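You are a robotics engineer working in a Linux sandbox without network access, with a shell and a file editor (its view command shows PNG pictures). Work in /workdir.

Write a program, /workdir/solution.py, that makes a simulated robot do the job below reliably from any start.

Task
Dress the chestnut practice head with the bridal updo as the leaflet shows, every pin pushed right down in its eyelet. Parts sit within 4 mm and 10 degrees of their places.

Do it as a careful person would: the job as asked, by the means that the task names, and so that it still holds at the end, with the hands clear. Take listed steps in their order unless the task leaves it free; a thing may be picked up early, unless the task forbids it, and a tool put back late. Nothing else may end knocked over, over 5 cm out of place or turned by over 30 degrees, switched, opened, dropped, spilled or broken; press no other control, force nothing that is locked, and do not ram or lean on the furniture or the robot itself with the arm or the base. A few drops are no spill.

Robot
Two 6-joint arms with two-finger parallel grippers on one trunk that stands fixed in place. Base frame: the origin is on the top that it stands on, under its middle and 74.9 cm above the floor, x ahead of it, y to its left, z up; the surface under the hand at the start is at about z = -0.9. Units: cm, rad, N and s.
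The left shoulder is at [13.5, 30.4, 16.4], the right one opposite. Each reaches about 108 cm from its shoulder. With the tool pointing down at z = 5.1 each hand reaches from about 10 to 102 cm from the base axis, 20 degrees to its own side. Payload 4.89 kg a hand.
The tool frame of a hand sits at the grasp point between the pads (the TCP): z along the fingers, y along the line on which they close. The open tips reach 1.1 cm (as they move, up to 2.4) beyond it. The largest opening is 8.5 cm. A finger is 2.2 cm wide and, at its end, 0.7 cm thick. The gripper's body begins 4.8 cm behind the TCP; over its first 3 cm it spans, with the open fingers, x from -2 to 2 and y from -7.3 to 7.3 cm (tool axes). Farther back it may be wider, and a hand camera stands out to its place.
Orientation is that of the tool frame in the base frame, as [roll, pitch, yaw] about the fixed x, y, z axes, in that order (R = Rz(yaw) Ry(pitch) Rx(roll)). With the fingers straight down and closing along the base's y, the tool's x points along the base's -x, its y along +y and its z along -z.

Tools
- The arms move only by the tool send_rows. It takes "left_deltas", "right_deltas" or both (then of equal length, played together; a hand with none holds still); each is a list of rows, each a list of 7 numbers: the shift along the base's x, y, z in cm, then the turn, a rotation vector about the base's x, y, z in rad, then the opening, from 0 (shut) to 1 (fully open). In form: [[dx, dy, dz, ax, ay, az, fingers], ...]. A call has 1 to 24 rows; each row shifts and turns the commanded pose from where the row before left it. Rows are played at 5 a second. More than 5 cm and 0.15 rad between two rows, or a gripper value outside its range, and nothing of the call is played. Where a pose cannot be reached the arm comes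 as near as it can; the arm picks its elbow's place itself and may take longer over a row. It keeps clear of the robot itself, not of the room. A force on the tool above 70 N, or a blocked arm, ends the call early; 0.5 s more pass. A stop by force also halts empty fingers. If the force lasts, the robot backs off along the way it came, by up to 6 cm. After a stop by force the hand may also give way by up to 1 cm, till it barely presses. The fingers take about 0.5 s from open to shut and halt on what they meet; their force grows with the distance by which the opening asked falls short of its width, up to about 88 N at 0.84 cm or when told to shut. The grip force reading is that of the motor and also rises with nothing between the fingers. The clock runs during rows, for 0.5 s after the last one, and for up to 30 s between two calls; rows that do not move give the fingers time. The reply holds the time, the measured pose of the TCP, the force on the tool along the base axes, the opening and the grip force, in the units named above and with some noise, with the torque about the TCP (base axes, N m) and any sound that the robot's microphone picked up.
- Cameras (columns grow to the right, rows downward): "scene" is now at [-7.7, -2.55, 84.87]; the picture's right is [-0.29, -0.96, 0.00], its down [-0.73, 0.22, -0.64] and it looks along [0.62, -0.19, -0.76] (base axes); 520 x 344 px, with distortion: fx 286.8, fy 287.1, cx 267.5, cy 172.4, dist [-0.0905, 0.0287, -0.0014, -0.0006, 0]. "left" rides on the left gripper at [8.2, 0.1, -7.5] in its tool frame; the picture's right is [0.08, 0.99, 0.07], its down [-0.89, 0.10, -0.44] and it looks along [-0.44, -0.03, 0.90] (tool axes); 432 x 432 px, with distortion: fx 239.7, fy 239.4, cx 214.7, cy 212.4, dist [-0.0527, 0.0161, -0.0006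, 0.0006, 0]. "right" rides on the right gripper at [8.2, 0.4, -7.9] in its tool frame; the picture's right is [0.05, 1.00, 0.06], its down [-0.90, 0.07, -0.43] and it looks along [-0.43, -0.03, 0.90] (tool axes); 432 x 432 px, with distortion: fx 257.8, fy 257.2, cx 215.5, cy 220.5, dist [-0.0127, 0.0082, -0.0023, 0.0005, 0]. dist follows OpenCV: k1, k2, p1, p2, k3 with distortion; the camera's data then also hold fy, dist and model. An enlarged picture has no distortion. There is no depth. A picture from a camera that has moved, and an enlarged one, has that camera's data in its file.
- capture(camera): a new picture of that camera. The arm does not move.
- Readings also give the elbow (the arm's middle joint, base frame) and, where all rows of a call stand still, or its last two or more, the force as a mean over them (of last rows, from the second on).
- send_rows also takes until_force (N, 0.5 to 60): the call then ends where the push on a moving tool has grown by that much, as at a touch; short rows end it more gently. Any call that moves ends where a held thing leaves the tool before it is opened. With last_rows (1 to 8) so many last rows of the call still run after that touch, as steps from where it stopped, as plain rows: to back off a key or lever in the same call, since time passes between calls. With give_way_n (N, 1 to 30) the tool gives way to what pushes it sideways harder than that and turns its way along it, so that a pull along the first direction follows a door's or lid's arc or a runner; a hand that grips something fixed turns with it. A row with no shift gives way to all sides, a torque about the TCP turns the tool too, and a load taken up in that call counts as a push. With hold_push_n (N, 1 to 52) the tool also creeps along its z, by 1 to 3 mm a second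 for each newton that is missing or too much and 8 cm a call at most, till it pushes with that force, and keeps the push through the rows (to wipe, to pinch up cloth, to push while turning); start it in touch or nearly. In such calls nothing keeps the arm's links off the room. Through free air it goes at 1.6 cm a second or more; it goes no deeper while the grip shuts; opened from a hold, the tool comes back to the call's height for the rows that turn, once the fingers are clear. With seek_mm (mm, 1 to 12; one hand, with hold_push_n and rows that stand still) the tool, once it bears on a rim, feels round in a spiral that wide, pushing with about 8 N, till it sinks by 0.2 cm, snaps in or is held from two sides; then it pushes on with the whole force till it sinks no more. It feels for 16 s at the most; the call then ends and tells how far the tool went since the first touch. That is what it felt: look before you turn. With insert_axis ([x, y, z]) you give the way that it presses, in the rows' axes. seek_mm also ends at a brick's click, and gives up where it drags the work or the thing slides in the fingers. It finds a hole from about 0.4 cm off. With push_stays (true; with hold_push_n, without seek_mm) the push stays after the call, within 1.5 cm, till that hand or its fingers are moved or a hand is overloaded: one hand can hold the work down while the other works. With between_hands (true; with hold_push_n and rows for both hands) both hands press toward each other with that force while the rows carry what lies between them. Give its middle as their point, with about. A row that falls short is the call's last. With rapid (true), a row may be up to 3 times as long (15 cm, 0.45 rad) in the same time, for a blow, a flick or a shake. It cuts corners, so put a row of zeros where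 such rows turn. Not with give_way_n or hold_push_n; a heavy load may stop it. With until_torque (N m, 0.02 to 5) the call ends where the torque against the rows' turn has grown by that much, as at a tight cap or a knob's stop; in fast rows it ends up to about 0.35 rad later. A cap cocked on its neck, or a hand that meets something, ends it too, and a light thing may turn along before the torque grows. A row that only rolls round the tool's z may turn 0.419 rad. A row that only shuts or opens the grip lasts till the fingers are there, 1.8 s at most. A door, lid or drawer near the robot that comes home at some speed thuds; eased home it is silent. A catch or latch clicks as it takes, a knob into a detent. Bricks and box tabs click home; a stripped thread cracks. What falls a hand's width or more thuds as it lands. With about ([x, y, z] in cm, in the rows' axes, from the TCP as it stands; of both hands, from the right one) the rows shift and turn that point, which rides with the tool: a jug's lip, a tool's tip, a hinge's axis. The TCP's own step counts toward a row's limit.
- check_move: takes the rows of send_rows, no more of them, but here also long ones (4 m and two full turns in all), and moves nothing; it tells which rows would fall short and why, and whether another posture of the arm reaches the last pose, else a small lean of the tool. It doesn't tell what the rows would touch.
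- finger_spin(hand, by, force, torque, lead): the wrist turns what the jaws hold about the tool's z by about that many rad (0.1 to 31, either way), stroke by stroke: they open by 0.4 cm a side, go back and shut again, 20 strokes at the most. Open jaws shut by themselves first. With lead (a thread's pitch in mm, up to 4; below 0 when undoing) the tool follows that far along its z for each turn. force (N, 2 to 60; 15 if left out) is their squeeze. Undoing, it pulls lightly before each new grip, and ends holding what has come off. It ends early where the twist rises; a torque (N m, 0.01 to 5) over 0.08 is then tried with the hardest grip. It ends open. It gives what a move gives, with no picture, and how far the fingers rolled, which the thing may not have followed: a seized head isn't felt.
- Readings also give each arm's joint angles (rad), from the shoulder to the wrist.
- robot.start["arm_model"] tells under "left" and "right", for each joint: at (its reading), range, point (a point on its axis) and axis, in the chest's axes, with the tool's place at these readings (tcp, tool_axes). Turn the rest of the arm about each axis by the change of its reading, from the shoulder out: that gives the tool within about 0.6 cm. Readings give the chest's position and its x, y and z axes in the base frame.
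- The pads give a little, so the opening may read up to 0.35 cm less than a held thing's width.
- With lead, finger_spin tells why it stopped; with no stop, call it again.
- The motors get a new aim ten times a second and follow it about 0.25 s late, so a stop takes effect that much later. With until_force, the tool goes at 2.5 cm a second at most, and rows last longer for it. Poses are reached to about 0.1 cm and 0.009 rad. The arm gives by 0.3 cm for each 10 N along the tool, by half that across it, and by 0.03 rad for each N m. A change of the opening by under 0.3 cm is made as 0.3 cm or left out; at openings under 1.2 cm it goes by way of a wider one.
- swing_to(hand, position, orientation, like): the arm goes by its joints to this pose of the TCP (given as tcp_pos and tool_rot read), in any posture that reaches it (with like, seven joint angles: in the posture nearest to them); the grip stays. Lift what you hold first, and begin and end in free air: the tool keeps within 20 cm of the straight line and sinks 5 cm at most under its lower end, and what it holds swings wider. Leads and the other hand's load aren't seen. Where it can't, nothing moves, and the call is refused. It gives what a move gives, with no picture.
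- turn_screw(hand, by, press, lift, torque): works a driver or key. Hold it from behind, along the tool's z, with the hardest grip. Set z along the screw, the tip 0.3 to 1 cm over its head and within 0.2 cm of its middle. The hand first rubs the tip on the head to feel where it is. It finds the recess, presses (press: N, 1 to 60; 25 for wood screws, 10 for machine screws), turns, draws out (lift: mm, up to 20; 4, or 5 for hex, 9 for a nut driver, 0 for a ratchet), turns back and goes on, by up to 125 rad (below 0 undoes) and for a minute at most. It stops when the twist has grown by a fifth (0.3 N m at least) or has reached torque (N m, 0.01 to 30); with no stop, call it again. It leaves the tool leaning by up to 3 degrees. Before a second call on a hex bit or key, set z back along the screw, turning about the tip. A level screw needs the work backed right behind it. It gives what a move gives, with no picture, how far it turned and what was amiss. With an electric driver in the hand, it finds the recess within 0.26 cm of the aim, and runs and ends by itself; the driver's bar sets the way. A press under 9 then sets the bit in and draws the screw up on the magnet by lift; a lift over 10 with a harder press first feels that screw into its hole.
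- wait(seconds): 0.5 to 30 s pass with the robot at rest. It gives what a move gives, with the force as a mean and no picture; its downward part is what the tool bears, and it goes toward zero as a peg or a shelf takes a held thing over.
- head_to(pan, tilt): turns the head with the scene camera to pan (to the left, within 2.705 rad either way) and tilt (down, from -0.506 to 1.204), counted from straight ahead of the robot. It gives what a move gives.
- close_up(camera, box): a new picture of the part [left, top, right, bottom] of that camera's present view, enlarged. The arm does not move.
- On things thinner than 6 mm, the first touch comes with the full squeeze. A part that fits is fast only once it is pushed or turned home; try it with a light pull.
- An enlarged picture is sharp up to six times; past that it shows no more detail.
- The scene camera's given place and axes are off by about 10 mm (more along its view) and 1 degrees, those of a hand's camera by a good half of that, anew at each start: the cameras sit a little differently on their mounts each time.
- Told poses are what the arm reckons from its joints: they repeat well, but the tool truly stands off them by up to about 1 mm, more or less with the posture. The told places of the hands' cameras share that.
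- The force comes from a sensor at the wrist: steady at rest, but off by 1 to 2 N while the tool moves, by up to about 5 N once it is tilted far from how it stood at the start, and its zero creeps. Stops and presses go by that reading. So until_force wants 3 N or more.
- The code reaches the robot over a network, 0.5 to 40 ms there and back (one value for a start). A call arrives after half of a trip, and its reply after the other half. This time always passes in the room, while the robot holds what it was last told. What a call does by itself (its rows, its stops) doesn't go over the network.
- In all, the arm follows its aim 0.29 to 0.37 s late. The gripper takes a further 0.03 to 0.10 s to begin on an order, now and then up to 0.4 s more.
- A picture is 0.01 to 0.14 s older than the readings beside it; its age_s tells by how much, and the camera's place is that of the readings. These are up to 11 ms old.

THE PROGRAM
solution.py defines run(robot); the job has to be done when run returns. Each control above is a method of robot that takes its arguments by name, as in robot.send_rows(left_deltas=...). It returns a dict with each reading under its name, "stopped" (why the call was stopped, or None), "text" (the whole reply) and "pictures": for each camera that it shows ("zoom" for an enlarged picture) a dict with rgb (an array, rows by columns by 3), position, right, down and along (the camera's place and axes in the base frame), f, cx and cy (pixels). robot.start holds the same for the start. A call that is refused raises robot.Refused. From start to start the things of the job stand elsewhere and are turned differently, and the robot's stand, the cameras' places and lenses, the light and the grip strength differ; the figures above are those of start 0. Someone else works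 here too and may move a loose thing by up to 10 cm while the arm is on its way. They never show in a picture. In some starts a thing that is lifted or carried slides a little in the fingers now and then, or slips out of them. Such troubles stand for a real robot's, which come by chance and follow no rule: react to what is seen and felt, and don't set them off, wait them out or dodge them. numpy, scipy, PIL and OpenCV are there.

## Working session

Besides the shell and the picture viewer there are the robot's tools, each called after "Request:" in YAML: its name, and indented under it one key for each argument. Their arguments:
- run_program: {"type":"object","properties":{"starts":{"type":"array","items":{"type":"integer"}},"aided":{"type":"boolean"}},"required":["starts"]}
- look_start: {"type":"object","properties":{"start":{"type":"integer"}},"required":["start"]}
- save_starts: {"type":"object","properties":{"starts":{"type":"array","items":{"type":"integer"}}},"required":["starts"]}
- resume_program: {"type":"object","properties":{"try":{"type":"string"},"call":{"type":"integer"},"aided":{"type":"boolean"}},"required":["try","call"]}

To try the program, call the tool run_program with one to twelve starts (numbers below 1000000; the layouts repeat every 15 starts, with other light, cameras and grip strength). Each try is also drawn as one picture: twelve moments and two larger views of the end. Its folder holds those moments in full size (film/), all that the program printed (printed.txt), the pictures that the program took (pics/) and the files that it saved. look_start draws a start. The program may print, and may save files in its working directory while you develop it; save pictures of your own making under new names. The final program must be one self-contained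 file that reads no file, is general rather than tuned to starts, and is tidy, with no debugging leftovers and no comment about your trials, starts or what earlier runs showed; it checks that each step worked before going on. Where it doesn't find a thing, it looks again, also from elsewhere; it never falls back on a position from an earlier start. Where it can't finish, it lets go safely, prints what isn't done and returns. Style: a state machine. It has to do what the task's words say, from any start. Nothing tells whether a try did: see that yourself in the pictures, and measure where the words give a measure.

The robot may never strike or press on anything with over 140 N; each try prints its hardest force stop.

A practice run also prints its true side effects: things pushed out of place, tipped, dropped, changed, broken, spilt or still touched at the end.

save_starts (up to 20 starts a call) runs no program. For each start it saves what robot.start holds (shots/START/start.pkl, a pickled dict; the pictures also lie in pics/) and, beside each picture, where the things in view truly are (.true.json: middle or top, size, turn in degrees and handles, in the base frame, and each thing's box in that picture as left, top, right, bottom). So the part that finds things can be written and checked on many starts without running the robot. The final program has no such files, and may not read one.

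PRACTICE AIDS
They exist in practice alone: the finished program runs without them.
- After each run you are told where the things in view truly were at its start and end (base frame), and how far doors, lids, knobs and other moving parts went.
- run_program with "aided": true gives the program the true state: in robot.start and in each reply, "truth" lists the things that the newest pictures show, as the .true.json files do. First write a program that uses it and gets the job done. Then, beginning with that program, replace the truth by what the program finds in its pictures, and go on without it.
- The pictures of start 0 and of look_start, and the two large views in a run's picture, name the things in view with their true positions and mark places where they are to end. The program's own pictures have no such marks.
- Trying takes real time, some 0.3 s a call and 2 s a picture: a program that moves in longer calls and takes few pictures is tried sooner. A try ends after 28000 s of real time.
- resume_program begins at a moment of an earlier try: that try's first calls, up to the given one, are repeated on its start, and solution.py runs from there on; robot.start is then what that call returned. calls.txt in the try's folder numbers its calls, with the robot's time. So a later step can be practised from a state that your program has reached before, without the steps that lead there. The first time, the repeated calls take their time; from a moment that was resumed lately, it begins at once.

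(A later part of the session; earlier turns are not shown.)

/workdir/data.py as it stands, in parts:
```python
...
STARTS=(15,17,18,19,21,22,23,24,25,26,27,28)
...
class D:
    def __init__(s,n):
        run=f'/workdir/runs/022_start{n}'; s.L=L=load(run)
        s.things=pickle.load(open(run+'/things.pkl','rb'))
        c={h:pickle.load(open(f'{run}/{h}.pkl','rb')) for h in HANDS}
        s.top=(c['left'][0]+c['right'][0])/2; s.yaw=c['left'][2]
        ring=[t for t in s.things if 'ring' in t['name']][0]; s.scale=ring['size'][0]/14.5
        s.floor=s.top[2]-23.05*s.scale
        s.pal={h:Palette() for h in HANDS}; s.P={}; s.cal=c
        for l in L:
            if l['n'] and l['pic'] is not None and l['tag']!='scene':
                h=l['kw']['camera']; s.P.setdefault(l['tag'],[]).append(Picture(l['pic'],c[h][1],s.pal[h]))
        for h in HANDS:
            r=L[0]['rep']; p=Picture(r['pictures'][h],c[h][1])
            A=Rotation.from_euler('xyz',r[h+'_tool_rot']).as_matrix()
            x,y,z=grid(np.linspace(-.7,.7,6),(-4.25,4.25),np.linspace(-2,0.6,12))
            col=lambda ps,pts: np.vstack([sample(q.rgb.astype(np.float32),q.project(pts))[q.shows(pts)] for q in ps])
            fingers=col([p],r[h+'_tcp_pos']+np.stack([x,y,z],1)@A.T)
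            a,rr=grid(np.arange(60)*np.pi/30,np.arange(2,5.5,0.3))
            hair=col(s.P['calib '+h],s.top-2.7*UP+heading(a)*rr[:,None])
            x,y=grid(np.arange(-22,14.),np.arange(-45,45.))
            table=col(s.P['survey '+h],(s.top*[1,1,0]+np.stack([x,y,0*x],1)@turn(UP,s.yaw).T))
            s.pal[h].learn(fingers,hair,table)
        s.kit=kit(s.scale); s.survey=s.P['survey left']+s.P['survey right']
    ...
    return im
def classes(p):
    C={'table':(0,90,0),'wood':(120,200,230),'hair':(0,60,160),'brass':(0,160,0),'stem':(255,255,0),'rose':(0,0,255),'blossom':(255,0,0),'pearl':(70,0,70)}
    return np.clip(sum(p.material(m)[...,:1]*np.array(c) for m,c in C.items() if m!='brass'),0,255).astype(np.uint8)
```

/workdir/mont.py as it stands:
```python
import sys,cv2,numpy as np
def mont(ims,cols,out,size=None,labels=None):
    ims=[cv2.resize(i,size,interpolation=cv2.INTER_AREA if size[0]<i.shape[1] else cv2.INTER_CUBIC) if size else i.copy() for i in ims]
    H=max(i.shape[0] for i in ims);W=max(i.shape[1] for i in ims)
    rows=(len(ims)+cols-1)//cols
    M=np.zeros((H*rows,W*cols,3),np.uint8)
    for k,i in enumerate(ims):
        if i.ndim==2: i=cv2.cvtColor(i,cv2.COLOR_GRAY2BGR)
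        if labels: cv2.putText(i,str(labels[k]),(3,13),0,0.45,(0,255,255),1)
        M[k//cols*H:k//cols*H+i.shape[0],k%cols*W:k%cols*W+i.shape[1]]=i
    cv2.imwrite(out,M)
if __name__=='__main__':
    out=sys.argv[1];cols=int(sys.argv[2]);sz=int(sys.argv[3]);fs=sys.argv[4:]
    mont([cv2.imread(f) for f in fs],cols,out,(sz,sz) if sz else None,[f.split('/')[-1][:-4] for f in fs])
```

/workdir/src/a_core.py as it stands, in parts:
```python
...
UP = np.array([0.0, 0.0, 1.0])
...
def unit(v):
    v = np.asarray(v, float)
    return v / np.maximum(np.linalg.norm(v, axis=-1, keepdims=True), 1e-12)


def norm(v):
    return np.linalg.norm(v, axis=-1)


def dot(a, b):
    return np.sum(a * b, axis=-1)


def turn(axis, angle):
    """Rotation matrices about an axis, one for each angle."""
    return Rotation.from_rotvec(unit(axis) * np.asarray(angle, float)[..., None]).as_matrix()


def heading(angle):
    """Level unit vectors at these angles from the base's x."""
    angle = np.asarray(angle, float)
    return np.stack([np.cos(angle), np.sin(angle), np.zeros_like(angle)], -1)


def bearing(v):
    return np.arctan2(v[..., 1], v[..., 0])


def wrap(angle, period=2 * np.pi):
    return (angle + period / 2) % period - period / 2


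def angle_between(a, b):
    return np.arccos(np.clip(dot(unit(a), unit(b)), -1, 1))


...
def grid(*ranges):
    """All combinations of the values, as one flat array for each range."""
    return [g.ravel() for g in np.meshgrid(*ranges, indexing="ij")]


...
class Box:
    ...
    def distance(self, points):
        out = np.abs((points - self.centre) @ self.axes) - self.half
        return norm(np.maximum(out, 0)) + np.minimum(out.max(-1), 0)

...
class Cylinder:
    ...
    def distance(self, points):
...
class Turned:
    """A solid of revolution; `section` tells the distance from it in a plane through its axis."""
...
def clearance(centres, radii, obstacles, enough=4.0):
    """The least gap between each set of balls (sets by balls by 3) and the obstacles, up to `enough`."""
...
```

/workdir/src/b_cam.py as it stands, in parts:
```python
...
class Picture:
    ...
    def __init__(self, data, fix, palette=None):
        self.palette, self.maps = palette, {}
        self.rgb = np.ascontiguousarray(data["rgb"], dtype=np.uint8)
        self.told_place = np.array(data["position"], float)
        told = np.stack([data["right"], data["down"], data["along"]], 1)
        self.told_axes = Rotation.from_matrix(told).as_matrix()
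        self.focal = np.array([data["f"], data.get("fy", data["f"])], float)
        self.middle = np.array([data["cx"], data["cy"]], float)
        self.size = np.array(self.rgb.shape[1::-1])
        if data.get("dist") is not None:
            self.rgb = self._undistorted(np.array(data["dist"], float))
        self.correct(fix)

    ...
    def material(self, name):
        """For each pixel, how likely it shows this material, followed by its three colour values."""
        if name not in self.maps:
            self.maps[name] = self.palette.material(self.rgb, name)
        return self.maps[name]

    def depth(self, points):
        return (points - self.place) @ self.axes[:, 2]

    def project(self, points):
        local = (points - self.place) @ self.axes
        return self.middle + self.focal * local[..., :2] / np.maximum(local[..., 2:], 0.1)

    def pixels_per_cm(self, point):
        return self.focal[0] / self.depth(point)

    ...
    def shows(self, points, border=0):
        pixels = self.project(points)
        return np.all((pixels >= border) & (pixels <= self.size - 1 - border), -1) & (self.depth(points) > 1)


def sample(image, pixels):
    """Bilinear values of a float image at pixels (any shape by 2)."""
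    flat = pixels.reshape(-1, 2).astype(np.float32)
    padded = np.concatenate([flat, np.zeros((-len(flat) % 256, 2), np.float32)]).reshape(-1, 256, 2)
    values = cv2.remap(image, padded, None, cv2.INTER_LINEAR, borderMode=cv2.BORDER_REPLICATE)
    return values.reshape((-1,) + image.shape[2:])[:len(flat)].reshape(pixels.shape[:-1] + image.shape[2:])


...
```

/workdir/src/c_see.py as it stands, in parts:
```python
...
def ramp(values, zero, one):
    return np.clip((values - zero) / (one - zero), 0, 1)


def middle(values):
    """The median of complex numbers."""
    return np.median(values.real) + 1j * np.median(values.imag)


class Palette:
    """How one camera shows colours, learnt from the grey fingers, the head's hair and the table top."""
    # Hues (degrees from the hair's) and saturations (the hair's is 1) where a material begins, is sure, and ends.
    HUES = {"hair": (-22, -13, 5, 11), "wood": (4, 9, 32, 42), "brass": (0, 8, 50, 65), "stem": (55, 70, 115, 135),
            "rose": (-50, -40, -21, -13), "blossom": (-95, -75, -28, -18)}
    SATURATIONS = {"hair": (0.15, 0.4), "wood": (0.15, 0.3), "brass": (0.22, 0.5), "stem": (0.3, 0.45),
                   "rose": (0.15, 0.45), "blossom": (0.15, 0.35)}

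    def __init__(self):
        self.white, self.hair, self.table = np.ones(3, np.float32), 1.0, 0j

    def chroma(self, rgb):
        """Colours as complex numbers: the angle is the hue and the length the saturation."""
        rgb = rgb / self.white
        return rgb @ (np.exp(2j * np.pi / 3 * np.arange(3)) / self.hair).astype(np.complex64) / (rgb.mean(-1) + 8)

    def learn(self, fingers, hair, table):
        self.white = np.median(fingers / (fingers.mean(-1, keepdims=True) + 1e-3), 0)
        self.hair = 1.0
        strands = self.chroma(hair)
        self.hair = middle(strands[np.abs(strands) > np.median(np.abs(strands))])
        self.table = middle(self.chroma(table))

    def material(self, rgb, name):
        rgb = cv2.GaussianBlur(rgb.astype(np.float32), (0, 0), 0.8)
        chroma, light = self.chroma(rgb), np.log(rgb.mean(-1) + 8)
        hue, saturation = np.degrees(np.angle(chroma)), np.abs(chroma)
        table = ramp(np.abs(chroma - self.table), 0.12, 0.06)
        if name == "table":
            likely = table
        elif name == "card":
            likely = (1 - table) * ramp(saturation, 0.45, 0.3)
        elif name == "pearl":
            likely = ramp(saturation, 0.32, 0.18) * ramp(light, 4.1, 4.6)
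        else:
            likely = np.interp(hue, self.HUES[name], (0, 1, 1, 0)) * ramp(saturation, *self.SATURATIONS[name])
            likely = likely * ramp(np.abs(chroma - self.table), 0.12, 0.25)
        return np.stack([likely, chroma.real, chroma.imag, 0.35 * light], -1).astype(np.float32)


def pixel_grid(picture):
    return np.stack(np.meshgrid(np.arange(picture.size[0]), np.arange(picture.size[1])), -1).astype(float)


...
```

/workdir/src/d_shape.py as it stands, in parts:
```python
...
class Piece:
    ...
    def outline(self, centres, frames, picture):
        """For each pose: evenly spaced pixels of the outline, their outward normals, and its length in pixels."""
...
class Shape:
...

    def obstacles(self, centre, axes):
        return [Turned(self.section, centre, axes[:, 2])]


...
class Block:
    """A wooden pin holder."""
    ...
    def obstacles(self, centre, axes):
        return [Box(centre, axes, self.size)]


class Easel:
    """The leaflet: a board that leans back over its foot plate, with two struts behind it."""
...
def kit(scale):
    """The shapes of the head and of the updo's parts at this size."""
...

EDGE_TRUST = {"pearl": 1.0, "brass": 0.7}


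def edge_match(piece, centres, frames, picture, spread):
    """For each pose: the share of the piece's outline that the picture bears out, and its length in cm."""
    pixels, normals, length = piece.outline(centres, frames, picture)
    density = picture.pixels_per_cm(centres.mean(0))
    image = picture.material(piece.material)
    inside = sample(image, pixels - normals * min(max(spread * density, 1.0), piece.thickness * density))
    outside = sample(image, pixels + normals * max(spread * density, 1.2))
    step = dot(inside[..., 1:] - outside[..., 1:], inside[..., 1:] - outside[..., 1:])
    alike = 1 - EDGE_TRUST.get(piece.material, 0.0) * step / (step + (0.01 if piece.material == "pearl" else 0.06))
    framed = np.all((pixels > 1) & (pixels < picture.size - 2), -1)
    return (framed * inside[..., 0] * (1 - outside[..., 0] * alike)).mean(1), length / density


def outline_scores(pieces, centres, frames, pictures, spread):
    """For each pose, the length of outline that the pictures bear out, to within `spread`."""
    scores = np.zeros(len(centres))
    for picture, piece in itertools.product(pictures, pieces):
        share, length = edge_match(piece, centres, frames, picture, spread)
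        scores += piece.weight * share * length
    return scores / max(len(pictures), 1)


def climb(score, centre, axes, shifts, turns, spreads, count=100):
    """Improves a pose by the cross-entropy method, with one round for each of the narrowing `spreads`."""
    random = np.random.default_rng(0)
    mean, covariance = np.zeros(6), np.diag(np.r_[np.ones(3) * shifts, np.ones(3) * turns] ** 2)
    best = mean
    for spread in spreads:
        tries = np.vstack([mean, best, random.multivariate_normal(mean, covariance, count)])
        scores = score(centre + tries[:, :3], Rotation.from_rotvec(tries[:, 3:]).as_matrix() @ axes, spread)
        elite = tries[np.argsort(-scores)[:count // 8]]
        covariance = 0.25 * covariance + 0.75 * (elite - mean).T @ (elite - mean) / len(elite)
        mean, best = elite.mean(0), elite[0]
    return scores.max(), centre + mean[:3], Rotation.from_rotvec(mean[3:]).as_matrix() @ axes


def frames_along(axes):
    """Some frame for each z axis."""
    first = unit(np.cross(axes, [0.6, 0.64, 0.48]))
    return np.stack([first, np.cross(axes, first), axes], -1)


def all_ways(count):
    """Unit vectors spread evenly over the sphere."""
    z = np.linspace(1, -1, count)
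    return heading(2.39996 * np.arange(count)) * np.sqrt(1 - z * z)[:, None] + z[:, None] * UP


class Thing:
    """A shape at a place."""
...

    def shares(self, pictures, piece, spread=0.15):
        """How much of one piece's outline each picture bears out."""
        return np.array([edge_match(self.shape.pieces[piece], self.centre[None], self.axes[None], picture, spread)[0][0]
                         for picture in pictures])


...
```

View /workdir/tmp/a.png

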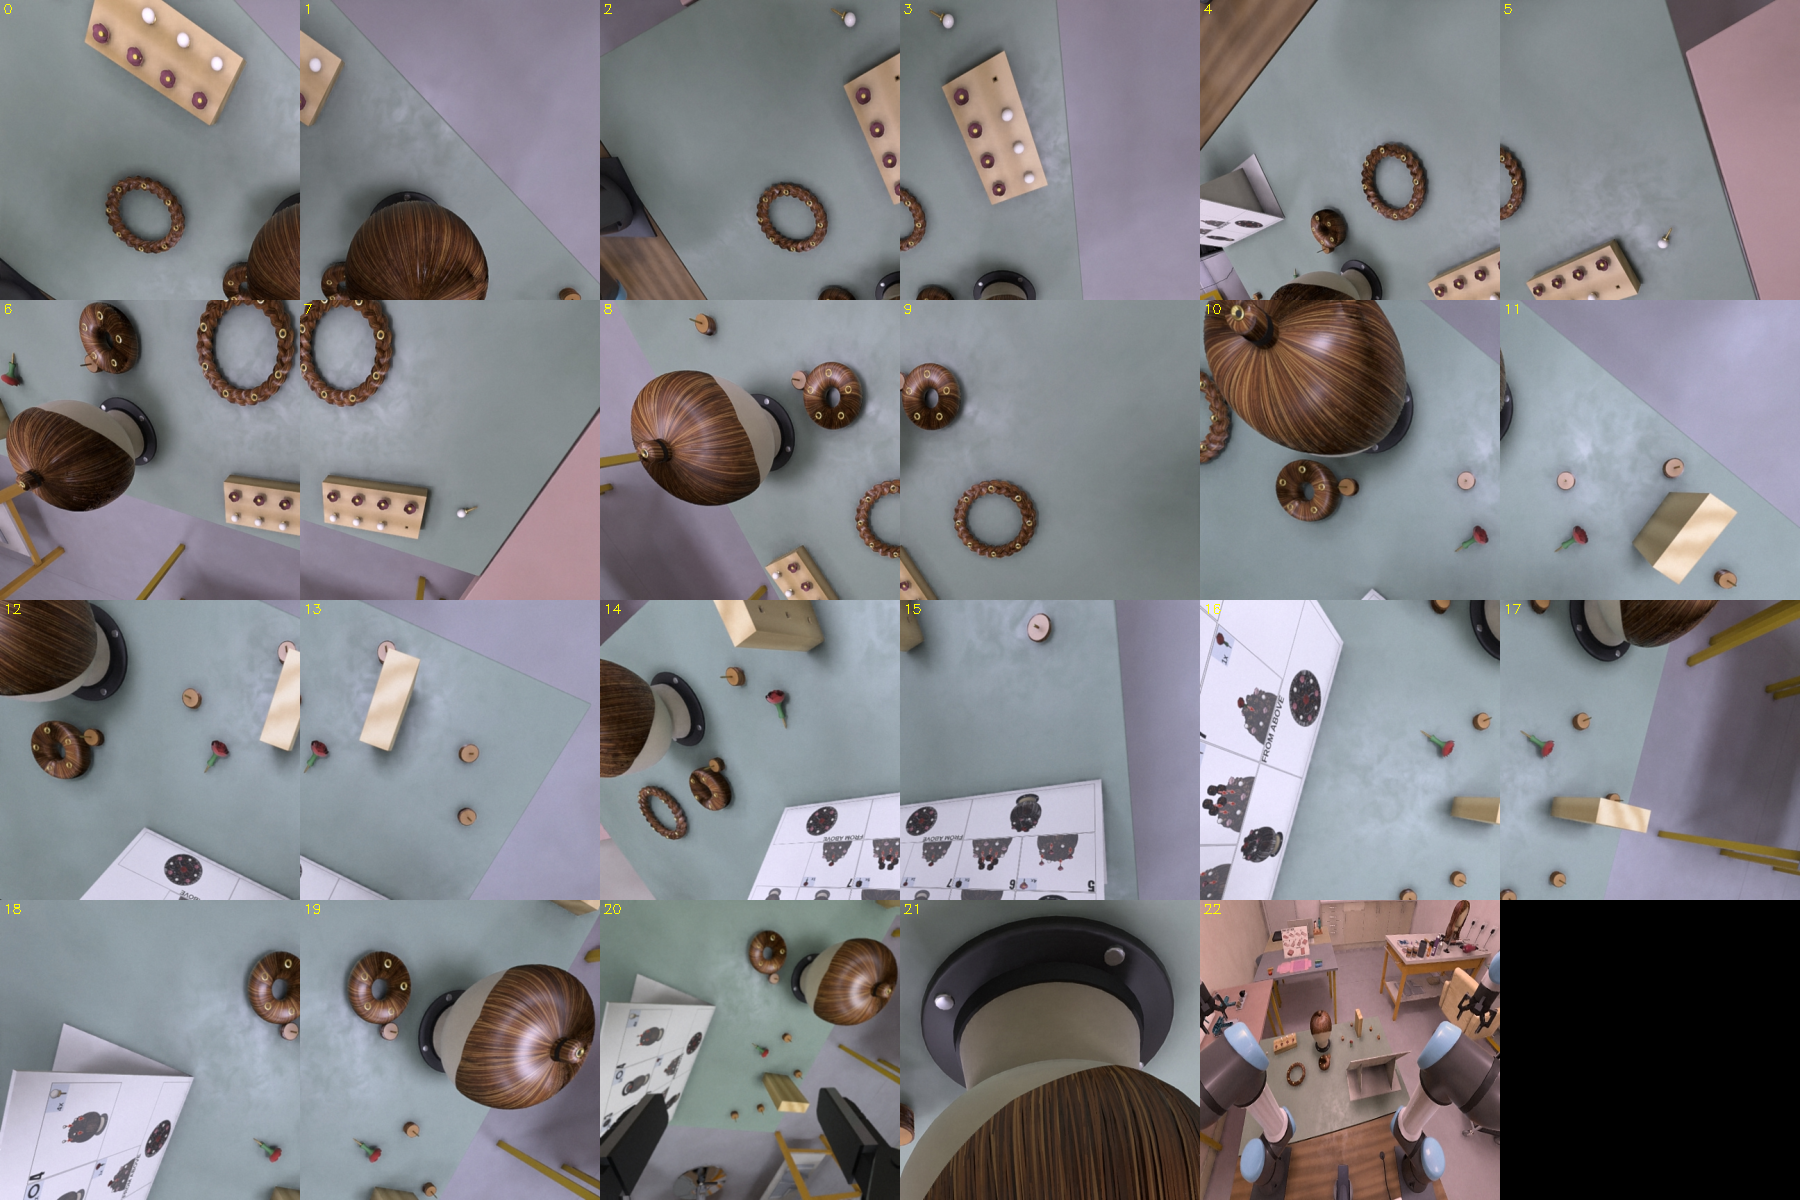

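```bash
cd /workdir
python3 - <<'E'
import re
s=open('src/c_see.py').read()
a=s.index('class Palette:'); b=s.index('def pixel_grid')
s=s[:a]+'''class Palette:
    """How one camera shows colours: the table top counts as white, and the head's hair as hue 0 and saturation 1."""
    # Hues (degrees) and saturations at which a material begins, is sure, is still sure, and ends.
    RANGES = {"hair": ((-24, -14, 10, 18), (0.25, 0.7, 3, 4)),
              "wood": ((-14, -5, 32, 42), (0.2, 0.32, 3, 4)),
              "brass": ((0, 8, 50, 65), (0.22, 0.5, 3, 4)),
              "stem": ((45, 60, 115, 135), (0.2, 0.35, 3, 4)),
              "rose": ((-50, -40, -20, -11), (0.25, 0.55, 3, 4)),
              "blossom": ((-85, -65, -20, -10), (0.22, 0.4, 3, 4)),
              "card": ((-150, -125, -20, 5), (0.04, 0.08, 0.3, 0.4))}

    def __init__(self):
        self.white, self.hair = np.ones(3, np.float32), 1.0

    def chroma(self, rgb):
        """Colours as complex numbers: the angle is the hue and the length the saturation."""
        rgb = rgb / self.white
        return rgb @ (np.exp(2j * np.pi / 3 * np.arange(3)) / self.hair).astype(np.complex64) / (rgb.mean(-1) + 0.05)

    def learn(self, hair, table):
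        self.white, self.hair = np.median(table, 0), 1.0
        self.hair = middle(self.chroma(hair))

    def material(self, rgb, name):
        rgb = cv2.GaussianBlur(rgb.astype(np.float32), (0, 0), 0.8)
        chroma, light = self.chroma(rgb), np.log((rgb / self.white).mean(-1) + 0.05)
        saturation = np.abs(chroma)
        if name in ("pearl", "gleam"):
            likely = ramp(saturation, 0.38, 0.26) * (ramp(light, -0.9, -0.5) if name == "pearl" else ramp(light, -0.1, 0.5))
        else:
            hues, saturations = self.RANGES[name]
            likely = (np.interp(np.degrees(np.angle(chroma)), hues, (0, 1, 1, 0))
                      * np.interp(saturation, saturations, (0, 1, 1, 0)))
        return np.stack([likely, chroma.real, chroma.imag, 0.35 * light], -1).astype(np.float32)


'''+s[b:]
open('src/c_see.py','w').write(s)
s=open('data.py').read()
a=s.index("            r=L[0]['rep']"); b=s.index("            a,rr=grid")
s=s[:a]+"            col=lambda ps,pts: np.vstack([sample(q.rgb.astype(np.float32),q.project(pts))[q.shows(pts)] for q in ps])\n"+s[b:]
s=s.replace('learn(fingers,hair,table)','learn(hair,table)')
s=s[:s.index('def classes')]+'''def classes(p):
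    C={'card':(60,0,60),'wood':(0,120,0),'hair':(0,0,160),'stem':(255,255,0),'rose':(0,0,255),'blossom':(255,0,0),'gleam':(200,200,200)}
    return np.clip(np.nan_to_num(sum(p.material(m)[...,:1]*np.array(c) for m,c in C.items())),0,255).astype(np.uint8)
'''
open('data.py','w').write(s)
E
cat > t.py <<'E'
from data import *
ims=[]
for n in STARTS:
    d=D(n)
    for i in (0,14): ims+=[d.survey[i].rgb[:,:,::-1],classes(d.survey[i])]
mont(ims,8,'tmp/a.png',(230,230),[n for n in STARTS for _ in range(4)])
E
python3 t.py
```

```text
(no output)
```

View /workdir/tmp/a.png

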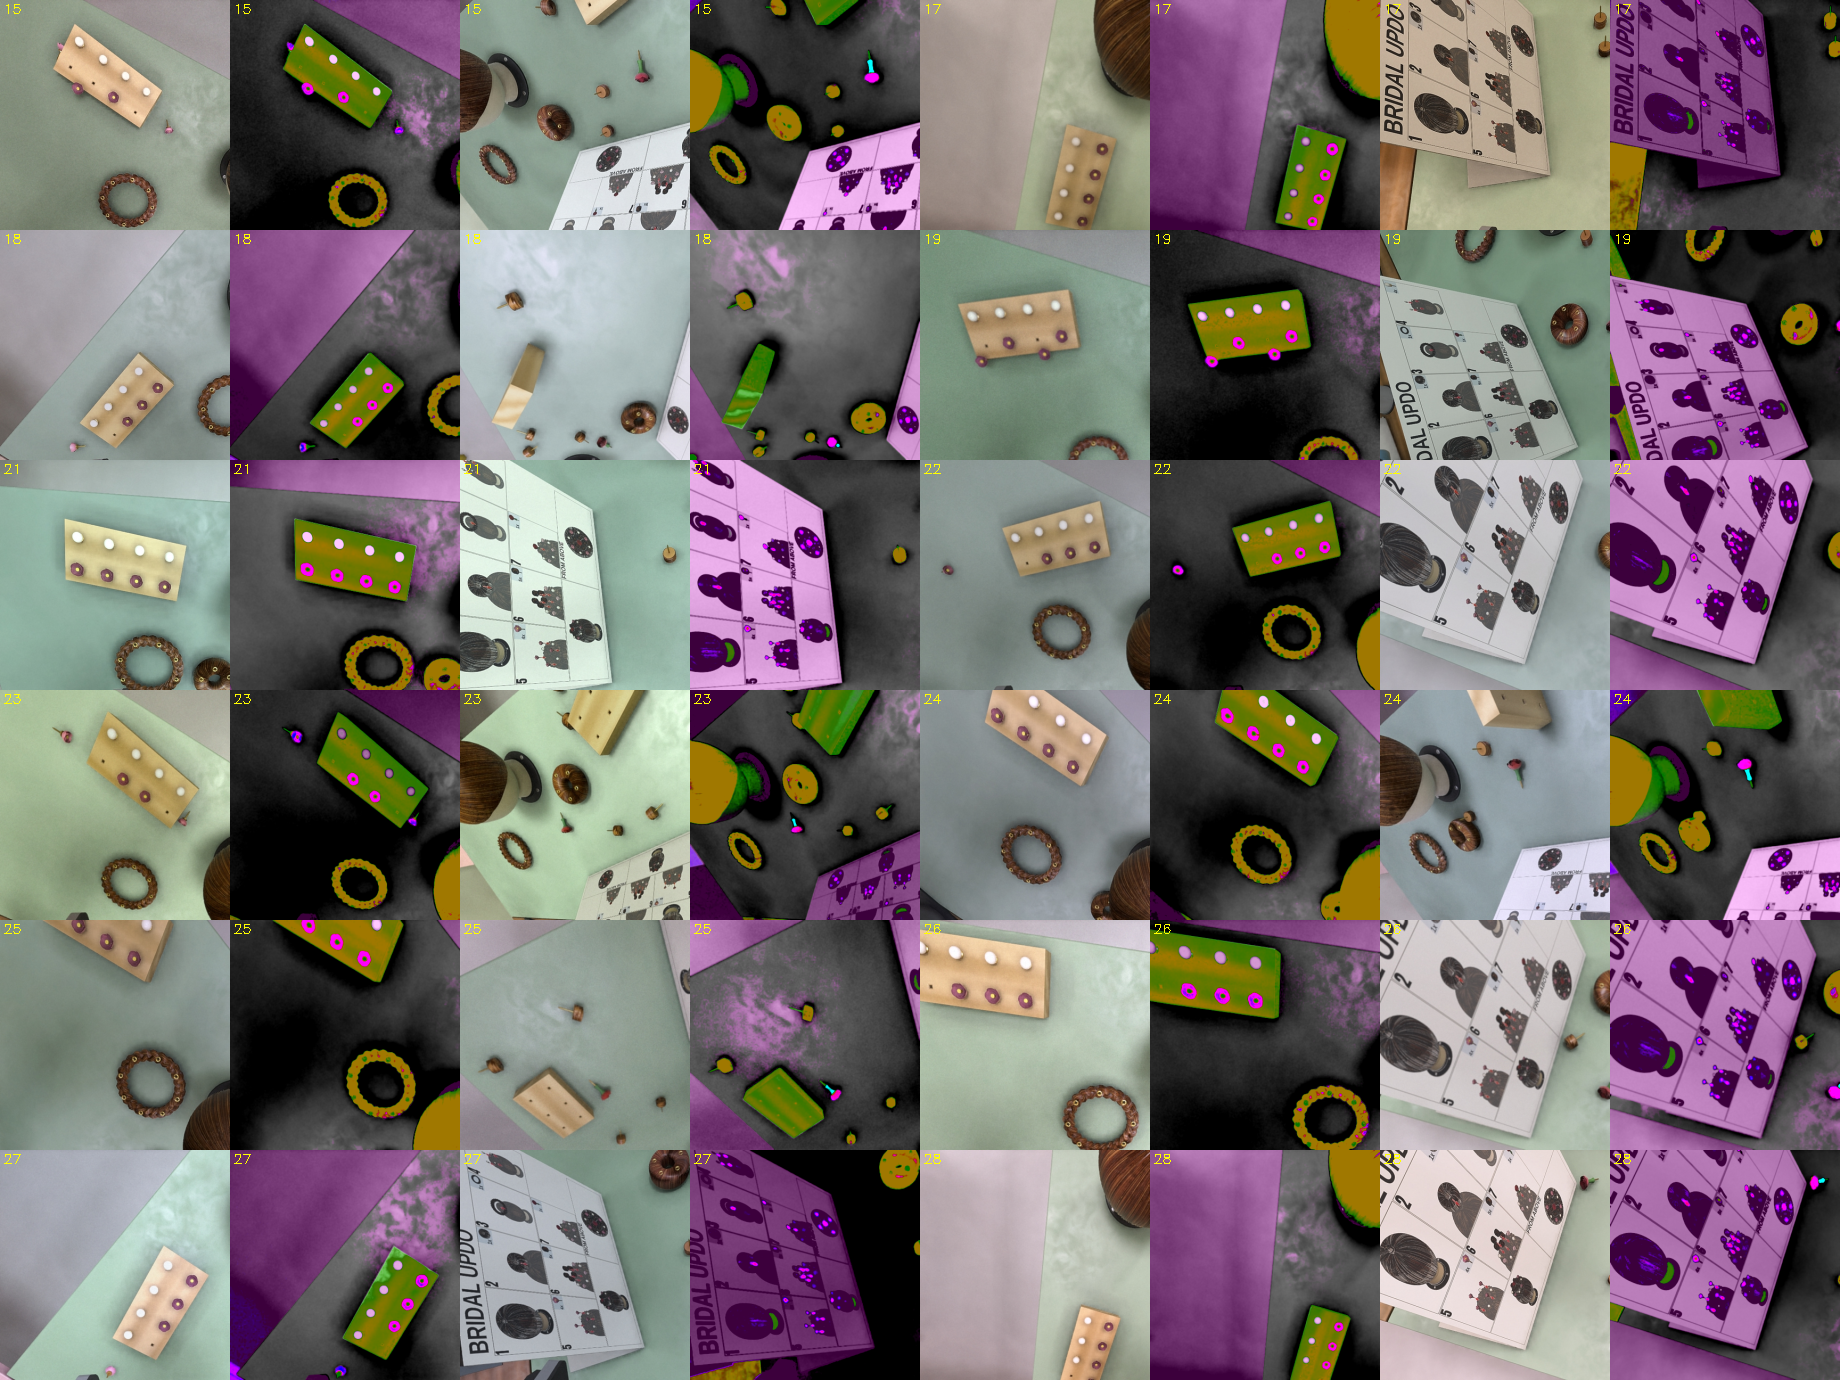

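```bash
cd /workdir && python3 - <<'E'
s=open('src/b_cam.py').read()
s=s.replace('''        """For each pixel, how likely it shows this material, followed by its three colour values."""
        if name not in self.maps:
            self.maps[name] = self.palette.material(self.rgb, name)
        return self.maps[name]
''','''        """For each pixel, how likely it shows this material, followed by its three colour values; NaN if masked."""
        if name not in self.maps:
            self.maps[name] = self.palette.material(self.rgb, name)
            self.maps[name][self.masked > 0] = np.nan
        return self.maps[name]

    def mask(self, points):
        """Leaves out the part of the picture that the hull of these points covers."""
        points = points[self.depth(points) > 2]
        if len(points) > 2:
            cv2.fillConvexPoly(self.masked, cv2.convexHull(self.project(points).astype(np.int32)), 1)
            self.maps = {}
''')
s=s.replace('''        self.size = np.array(self.rgb.shape[1::-1])
''','''        self.size = np.array(self.rgb.shape[1::-1])
        self.masked = np.pad(np.zeros(self.size[::-1] - 2, np.uint8), 1, constant_values=1)
''')
open('src/b_cam.py','w').write(s)
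s=open('src/d_shape.py').read()
a=s.index('EDGE_TRUST ='); b=s.index('def climb')
s=s[:a]+'''def edge_match(piece, centres, frames, picture, spread):
    """For each pose: how much of the piece's outline the picture bears out, and how much of it is in view (cm)."""
    pixels, normals, length = piece.outline(centres, frames, picture)
    density = picture.pixels_per_cm(centres.mean(0))
    image = picture.material(piece.material)
    inside = sample(image, pixels - normals * min(max(spread * density, 1.0), piece.thickness * density))
    outside = sample(image, pixels + normals * max(spread * density, 1.2))
    step = dot(inside[..., 1:] - outside[..., 1:], inside[..., 1:] - outside[..., 1:])
    trust, clear_step = (1.0, 0.01) if piece.material == "pearl" else (0.7, 0.06)
    match = inside[..., 0] * (1 - outside[..., 0] * (1 - trust * step / (step + clear_step)))
    return np.nan_to_num(match).mean(1) * length / density, np.isfinite(match).mean(1) * length / density


def outline_scores(pieces, centres, frames, pictures, spread, doubt=0.0):
    """For each pose, the length of outline that the pictures bear out to within `spread`, less `doubt` of it all."""
    scores = np.zeros(len(centres))
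    for picture, piece in itertools.product(pictures, pieces):
        borne_out, in_view = edge_match(piece, centres, frames, picture, spread)
        scores += piece.weight * (borne_out - doubt * in_view)
    return scores / max(len(pictures), 1)


'''+s[b:]
a=s.index('    def shares(self'); 
s=s[:a]+'''    def share(self, pictures, pieces, spread=0.2):
        """The share of these pieces' outlines that the pictures bear out."""
        lengths = [edge_match(piece, self.centre[None], self.axes[None], picture, spread)
                   for picture, piece in itertools.product(pictures, pieces)]
        return float(sum(borne_out[0] for borne_out, _ in lengths) / (sum(in_view[0] for _, in_view in lengths) + 0.1))
'''
s=s.replace('''    def obstacles(self, centre, axes):
        return [Turned(self.section, centre, axes[:, 2])]
''','''    def obstacles(self, centre, axes):
        return [Turned(self.section, centre, axes[:, 2])]
''')
s=s.replace('''    def share(self''','''    def surface(self):
        """Points that span the thing."""
        discs = np.vstack([piece.discs for piece in self.shape.pieces])
        if not discs[:, 3].any():
            discs = np.vstack([np.linspace(a, b, 9) for a, b in itertools.combinations(discs, 2)])
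        rims = discs[:, None, :3] + discs[:, None, 3:] * heading(np.arange(16) * np.pi / 8)
        return self.centre + rims.reshape(-1, 3) @ self.axes.T

    def share(self''')
open('src/d_shape.py','w').write(s)
E
cat > src/e_find.py <<'E'

# ---------------------------------------------------------------- finding the things

def fused(pictures, material, points):
    """How likely all the pictures that show each point show this material there."""
    values = np.array([sample(picture.material(material), picture.project(points))[..., 0] for picture in pictures])
    return np.nansum(values, 0) / (np.isfinite(values).sum(0) + 0.3)


def in_sight(eyes, points, obstacles, start=0.8):
    """The least gap between the obstacles and each line of sight."""
    steps = np.geomspace(start, 36, 16)[:, None]
    return clearance(points[..., None, :] + unit(eyes - points)[..., None, :] * steps, np.zeros(len(steps)), obstacles)


def showing(pictures, point, obstacles=()):
    """Those of the pictures that have the point in plain view."""
    return [p for p in pictures if p.shows(point, 5) and in_sight(p.place, point[None], obstacles)[0] > 0]


def fit_standing(shape, centres, frames, pictures, spreads):
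    """Slides and turns a shape on the table from the best of the given poses. Returns its score and the thing."""
    def score(at, turned, spread):
        return outline_scores(shape.pieces, at, turned, pictures, spread, doubt=0.35)

    best = score(centres, frames, spreads[0]).argmax()
    value, *pose = climb(score, centres[best], frames[best], [spreads[0], spreads[0], 0], [0, 0, 0.12], spreads, 64)
    return value, Thing(shape, *pose)


def find_leaflet(pictures, places, direction):
    """The leaflet, whose foot is at one of the places and which stands roughly square to the table, or None."""
    inside = np.stack(grid((-5, 0, 4), (-16, -8, 0, 8, 16), (1, 8)), 1) @ turn(UP, direction).T
    likely = fused(pictures, "card", places[:, None] + inside).mean(1)
    near = places[likely.argmax()]
    pictures = [p for p in pictures if p.shows(near + inside).mean() > 0.1 and p.depth(near) > 20]
    x, y, yaw = grid((-4, 0, 4), (-5, 0, 5), direction + np.linspace(-0.3, 0.3, 5))
    centres, frames = near + np.stack([x, y, 0 * x], 1), turn(UP, yaw)
    fits = [fit_standing(Easel(width), centres, frames, pictures, np.geomspace(3, 0.7, 7)) for width in (39, 41, 43, 45, 47)]
    leaflet = max(fits, key=lambda fit: fit[0])[1]
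    return leaflet if leaflet.share(pictures, leaflet.shape.pieces, 1.0) > 0.3 else None


def find_holders(pictures, places, scale):
    """The wooden holders; each may stand on any face."""
    inside = np.array([(0, 0, 0.3), (0, 0, 3), (1.2, 0, 2.5), (-1.2, 0, 2.5), (0, 1.2, 2.5), (0, -1.2, 2.5)])
    likely = fused(pictures, "pale wood", places[:, None] + inside).mean(1)
    holders = []
    for _ in range(4):
        if likely.max() < 0.5:
            break
        near = places[(likely > 0.8 * likely.max()) & (norm(places - places[likely.argmax()]) < 13)].mean(0)
        views = showing(pictures, near + 3 * UP)
        x, y, yaw = grid((-2, 0, 2), (-2, 0, 2), np.arange(10) * np.pi / 10)
        centres, frames = near + np.stack([x, y, 0 * x], 1), turn(UP, yaw)
        sizes = [scale * np.roll([length, 9.07, 3.37], face) for length in (19.0, 14.3) for face in range(3)]
        holder = max((fit_standing(Block(size), centres + size[2] / 2 * UP, frames, views, np.geomspace(1.4, 0.2, 8))
                      for size in sizes), key=lambda fit: fit[0])[1]
        if holder.share(views, holder.shape.pieces, 0.4) > 0.5:
            holders.append(holder)
            likely[holder.obstacles()[0].distance(places) < 2.5] = 0
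        likely[norm(places - near) < 5] = 0
    return holders


def fit_hoop(shape, near, pictures):
    """The bun or ring near a place, turned as its eyelets show."""
    def score(pieces):
        return lambda centres, frames, spread: outline_scores(pieces, centres, frames, pictures, spread)

    _, centre, _ = climb(score(shape.pieces[:1]), near, np.eye(3), 0.6, 0, np.geomspace(1, 0.3, 5), 64)
    frames = turn(UP, np.arange(0, shape.pitch, 0.025))
    axes = frames[score(shape.pieces[1:])(np.tile(centre, (len(frames), 1)), frames, 0.25).argmax()]
    return Thing(shape, *climb(score(shape.pieces), centre, axes, 0.15, [0, 0, 0.03], np.geomspace(0.25, 0.08, 7), 64)[1:])


def find_hoop(shape, pictures, places):
    """The bun or ring that lies at one of the places, or None."""
    spokes = heading(np.arange(12) * np.pi / 6)
    wall, outside, hole = (fused(pictures, "hair", places[:, None] + radius * spokes - shape.bottom * UP).mean(1)
                           for radius in ((shape.radius + shape.bore) / 2, shape.radius + 1.5, max(shape.bore - 2, 0)))
    likely = wall - outside - 0.3 * hole
    near = places[likely.argmax()] - shape.bottom * UP
    views = showing(pictures, near)
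    hoop = fit_hoop(shape, near, views)
    return hoop if hoop.share(views, shape.pieces[:1], 0.7) > 0.5 else None


def fit_pin(shape, near, pictures, floor, leeway=0.4):
    """The pin that fits the pictures best with its head near the given place.

    It cannot reach below the floor, and where no shaft shows it is taken to stand upright.
    """
    def score(centres, frames, spread):
        rise = frames[:, 2, 2]
        sunk = np.maximum(floor - 0.2 - centres[:, 2] - shape.bottom * rise, 0)
        return outline_scores(shape.pieces, centres, frames, pictures, spread) + 0.5 * rise - 3 * sunk

    _, centre, _ = climb(lambda c, f, spread: outline_scores(shape.pieces[-1:], c, f, pictures, spread),
                         near, np.eye(3), leeway, 1.5, (0.5, 0.5, 0.4, 0.3, 0.3), 80)
    frames = frames_along(all_ways(700))
    scores = score(np.tile(centre, (len(frames), 1)), frames, 0.3)
    fits = []
    for _ in range(3):
        start = frames[scores.argmax()]
        scores[angle_between(frames[:, :, 2], start[:, 2]) < 0.5] = -np.inf
        fits.append(climb(score, centre, start, 0.15, 0.12, (0.3, 0.25, 0.2, 0.2), 80))
    _, centre, axes = max(fits, key=lambda fit: fit[0])
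    return Thing(shape, *climb(score, centre, axes, 0.08, 0.06, np.geomspace(0.2, 0.06, 8))[1:])


def head_likeness(shape, pictures, points, obstacles):
    """How much each point looks like the middle of such a pin's head, over the pictures that have it in view."""
    values = []
    for picture in pictures:
        image = picture.material("gleam" if shape.name == "pearl" else shape.material)
        spokes = shape.radius * heading(np.arange(8) * np.pi / 4) @ picture.axes.T
        inside, outside = (sample(image, picture.project(points[:, None] + k * spokes))[..., 0] for k in (0.5, 1.4))
        value = inside.mean(1) - np.sort(outside, 1)[:, 2:7].mean(1)
        values.append(np.where(in_sight(picture.place, points, obstacles) > 0.2, value, np.nan))
    return np.nansum(values, 0) / (np.isfinite(values).sum(0) + 0.7)


def find_pin_heads(shape, pictures, points, obstacles):
    """Those of the points at which the head of such a pin seems to be, the likeliest first, with their likeness."""
    points = points[fused(pictures, "gleam" if shape.name == "pearl" else shape.material, points) > 0.12]
    likeness = head_likeness(shape, pictures, points, obstacles) if len(points) else np.zeros(0)
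    found = []
    while len(points) and likeness.max() > 0.12 and len(found) < 8:
        found.append((points[likeness.argmax()], likeness.max()))
        likeness[norm((points - found[-1][0]) * [1, 1, 0.6]) < shape.radius + 0.9] = 0
    return found
E
cat > t.py <<'E'
from data import *
import sys
np.set_printoptions(precision=2,suppress=True,linewidth=200)
ims=[]
for n in STARTS:
    d=D(n); t0=time.time(); K=kit(1.0); F=turn(UP,d.yaw); foot=np.r_[d.top[:2],-0.9]
    head=Thing(K['head'],d.top)
    s=head.surface()
    for p in d.survey: p.mask(s[s[:,2]>4])
    def area(xs,ys,st):
        x,y=grid(np.arange(*xs,st),np.arange(*ys,st)); return foot+np.stack([x,y,0*x],1)@F.T
    ring=find_hoop(K['ring'],d.survey,area((-30,14),(-55,55),1.0))
    for k in range(3):
        sc=(d.top[2]-ring.centre[2]-ring.shape.top)/20.95; K=kit(sc)
        ring=fit_hoop(K['ring'],ring.centre,showing(d.survey,ring.centre))
    foot[2]=d.top[2]-23.05*sc; t1=time.time()
    T=lambda nm:[t for t in d.things if t['name']==nm]
    bun=find_hoop(K['bun'],d.survey,area((-30,14),(-55,55),1.0))
    o=f'{n} s={sc:.3f}/{d.scale:.3f} floor err {foot[2]-T("hair bun")[0]["foot_top_z"][0]:.2f}'
    for th,nm in ((ring,'plait ring'),(bun,'hair bun')):
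        o+=f' {nm} {th.centre-T(nm)[0]["centre"]} {np.degrees(wrap(bearing(th.axes[:,0])-np.radians(T(nm)[0]["yaw"]),th.shape.pitch)):.1f}' if th else ' NONE'
    t2=time.time()
    lf=find_leaflet(d.survey,area((-42,-24),(-42,-20),2.0),d.yaw); t=T('leaflet')[0]
    o+=f' leaf {(lf.centre-t["centre"])[:2]} {np.degrees(wrap(bearing(lf.axes[:,0])-np.radians(t["yaw"]),np.pi/2)):.1f} w {lf.shape.width-max(t["size"]):.1f}' if lf else ' NO LEAF'
    print(o,np.diff([t0,t1,t2,time.time()]))
E
python3 t.py
```

```text
15 s=0.933/0.938 floor err 0.12 plait ring [-0.05  0.09  0.14] -0.0 hair bun [0.05 0.07 0.18] 1.9 leaf [0.11 0.08] 0.5 w 0.6 [1.93 0.57 0.65]Traceback (most recent call last):
  File "/workdir/t.py", line 23, in <module>
    lf=find_leaflet(d.survey,area((-42,-24),(-42,-20),2.0),d.yaw); t=T('leaflet')[0]
                                                                     ~~~~~~~~~~~~^^^
IndexError: list index out of range
```

```bash
cd /workdir && sed -i 's/"pale wood"/"wood"/' src/e_find.py && cat > t.py <<'E'
from data import *
import sys
np.set_printoptions(precision=2,suppress=True,linewidth=200)
out={}
for n in STARTS:
    d=D(n); t0=time.time(); K=kit(1.0); F=turn(UP,d.yaw); foot=np.r_[d.top[:2],-0.9]
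    head=Thing(K['head'],d.top)
    s=head.surface()
    for p in d.survey: p.mask(s[s[:,2]>4])
    def area(xs,ys,st):
        x,y=grid(np.arange(*xs,st),np.arange(*ys,st)); return foot+np.stack([x,y,0*x],1)@F.T
    ring=find_hoop(K['ring'],d.survey,area((-30,14),(-55,55),1.0))
    for k in range(2):
        sc=(d.top[2]-ring.centre[2]-ring.shape.top)/20.9; K=kit(sc)
        ring=fit_hoop(K['ring'],ring.centre,showing(d.survey,ring.centre))
    foot[2]=d.top[2]-23.05*sc; t1=time.time()
    T=lambda nm:[t for t in d.things if t['name']==nm]
    bun=find_hoop(K['bun'],d.survey,area((-30,14),(-55,55),1.0))
    o=f'{n} s={sc:.3f}/{d.scale:.3f} fl {foot[2]-T("hair bun")[0]["foot_top_z"][0]:.2f}'
    for th,nm in ((ring,'plait ring'),(bun,'hair bun')):
        o+=f' {th.centre-T(nm)[0]["centre"]} {np.degrees(wrap(bearing(th.axes[:,0])-np.radians(T(nm)[0]["yaw"]),th.shape.pitch)):.1f}' if th else ' NONE'
    t2=time.time()
    lf=find_leaflet(d.survey,area((-42,-24),(-42,-20),2.0),d.yaw)
    for t in T('leaflet'): o+=f' leaf {(lf.centre-t["centre"])[:2]} {np.degrees(wrap(bearing(lf.axes[:,0])-np.radians(t["yaw"]),np.pi/2)):.1f} w {lf.shape.width-max(t["size"]):.1f}'
    o+=f' sh {lf.share(d.survey,lf.shape.pieces,1):.2f}'
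    s=lf.surface()
    for p in d.survey: p.mask(s[s[:,2]>2])
    t3=time.time()
    pl=area((-28,14),(-55,55),1.0); head=Thing(K['head'],d.top)
    pl=pl[np.all([norm((pl-t.centre)[:,:2])>t.shape.radius+1 for t in (head,bun,ring)],0)]
    H=find_holders(d.survey,pl,sc); o+=f' H{len(H)}'
    for h in H:
        t=min(T('pin holder') or [dict(centre=[0,0,0])],key=lambda t:norm(h.centre-t['centre']))
        o+=f' {h.shape.size.round()} {h.centre-t["centre"] if norm(h.centre-t["centre"])<15 else "?"} {h.share(d.survey,h.shape.pieces,.4):.2f}'
    print(o,np.diff([t0,t1,t2,t3,time.time()]).round(1))
    out[n]=(sc,[(t.name,t.centre,t.axes,getattr(t.shape,'size',getattr(t.shape,'width',None))) for t in [head,bun,ring,lf]+H])
pickle.dump(out,open('tmp/big.pkl','wb'))
E
python3 t.py
```

```text
15 s=0.942/0.938 fl -0.09 [-0.05  0.06  0.12] -0.0 [0.04 0.06 0.18] 1.9 leaf [0.04 0.1 ] 0.4 w 0.6 sh 0.96 H3 [13.  9.  3.] [ 0.04  0.1  -0.1 ] 0.95 [18.  9.  3.] [-0.05  0.07 -0.1 ] 0.96 [18.  9.  3.] [ 0.35  2.1  -0.1 ] 0.61 [1.6 0.5 0.6 1.8]
17 s=1.069/1.069 fl 0.07 [0.07 0.09 0.09] -0.3 [0.06 0.14 0.39] -0.0 sh 0.88 H2 [15. 10.  4.] ? 0.98 [20. 10.  4.] ? 0.97 [1.5 0.4 0.5 2.4]
18 s=0.943/0.945 fl -0.03 [-0.01 -0.15  0.07] 0.5 [-0.11 -0.04  0.17] 2.1 sh 0.91 H2 [ 9.  3. 13.] ? 0.92 [18.  9.  3.] ? 0.97 [1.4 0.4 0.5 1.9]
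19 s=0.998/1.000 fl 0.03 [-0.    0.01  0.08] -0.9 [ 0.03 -0.05  0.32] -0.2 sh 0.83 H2 [14.  9.  3.] ? 1.00 [19.  9.  3.] [-0.04 -0.01  0.01] 0.94 [1.3 0.5 0.6 1.8]
21 s=1.078/1.076 fl 0.02 [-0.05  0.04  0.17] 0.2 [-0.08  0.03  0.2 ] 0.7 sh 0.86 H2 [15. 10.  4.] ? 0.99 [20. 10.  4.] [-0.08  0.11  0.04] 0.99 [1.4 0.4 0.4 1.9]
22 s=0.956/0.938 fl -0.34 [-0.08  0.05 -0.21] -1.0 [-0.04 -0.03  0.05] -2.0 sh 0.92 H2 [18.  9.  3.] ? 0.91 [14.  9.  3.] ? 0.94 [1.5 0.5 0.6 1.7]
23 s=1.057/1.055 fl 0.00 [-0.08 -0.16  0.11] 0.7 [-0.08  0.09  0.3 ] -0.4 sh 0.91 H2 [15. 10.  4.] ? 0.93 [20. 10.  4.] [0.   0.02 0.08] 0.94 [1.5 0.5 0.5 2. ]
24 s=1.046/1.041 fl -0.00 [0.04 0.05 0.1 ] -0.4 [ 0.1  -0.06  0.15] -0.3 sh 0.89 H2 [ 9.  4. 15.] ? 0.97 [20.  9.  4.] ? 0.99 [1.4 0.5 0.6 1.8]
25 s=0.966/0.959 fl -0.05 [ 0.09 -0.08  0.04] 0.0 [ 0.12 -0.1   0.01] -1.5 sh 0.96 H2 [14.  9.  3.] ? 1.00 [18.  9.  3.] ? 0.99 [1.6 0.4 0.5 1.8]
26 s=1.078/1.083 fl 0.04 [-0.09 -0.02  0.1 ] 0.1 [-0.17  0.01  0.2 ] -1.0 sh 0.84 H3 [15. 10.  4.] ? 0.88 [20. 10.  4.] [-0.23 -0.04  0.06] 0.95 [15. 10.  4.] ? 0.86 [1.7 0.5 0.6 1.8]
27 s=1.031/1.034 fl 0.09 [-0.03  0.06  0.17] -0.5 [-0.25  0.12  0.26] -1.1 sh 0.92 H4 [ 3. 15.  9.] ? 0.79 [20.  9.  3.] ? 0.92 [ 3. 15.  9.] ? 0.79 [ 3. 15.  9.] ? 0.79 [1.4 0.5 0.5 1.9]
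28 s=0.943/0.938 fl -0.00 [ 0.08 -0.05  0.09] -0.4 [-0.02 -0.12  0.2 ] -0.3 leaf [0.13 0.2 ] -0.7 w 0.0 sh 0.95 H2 [18.  9.  3.] ? 0.98 [13.  9.  3.] [-0.03 -0.13 -0.02] 0.82 [1.4 0.5 0.6 1.9]
```

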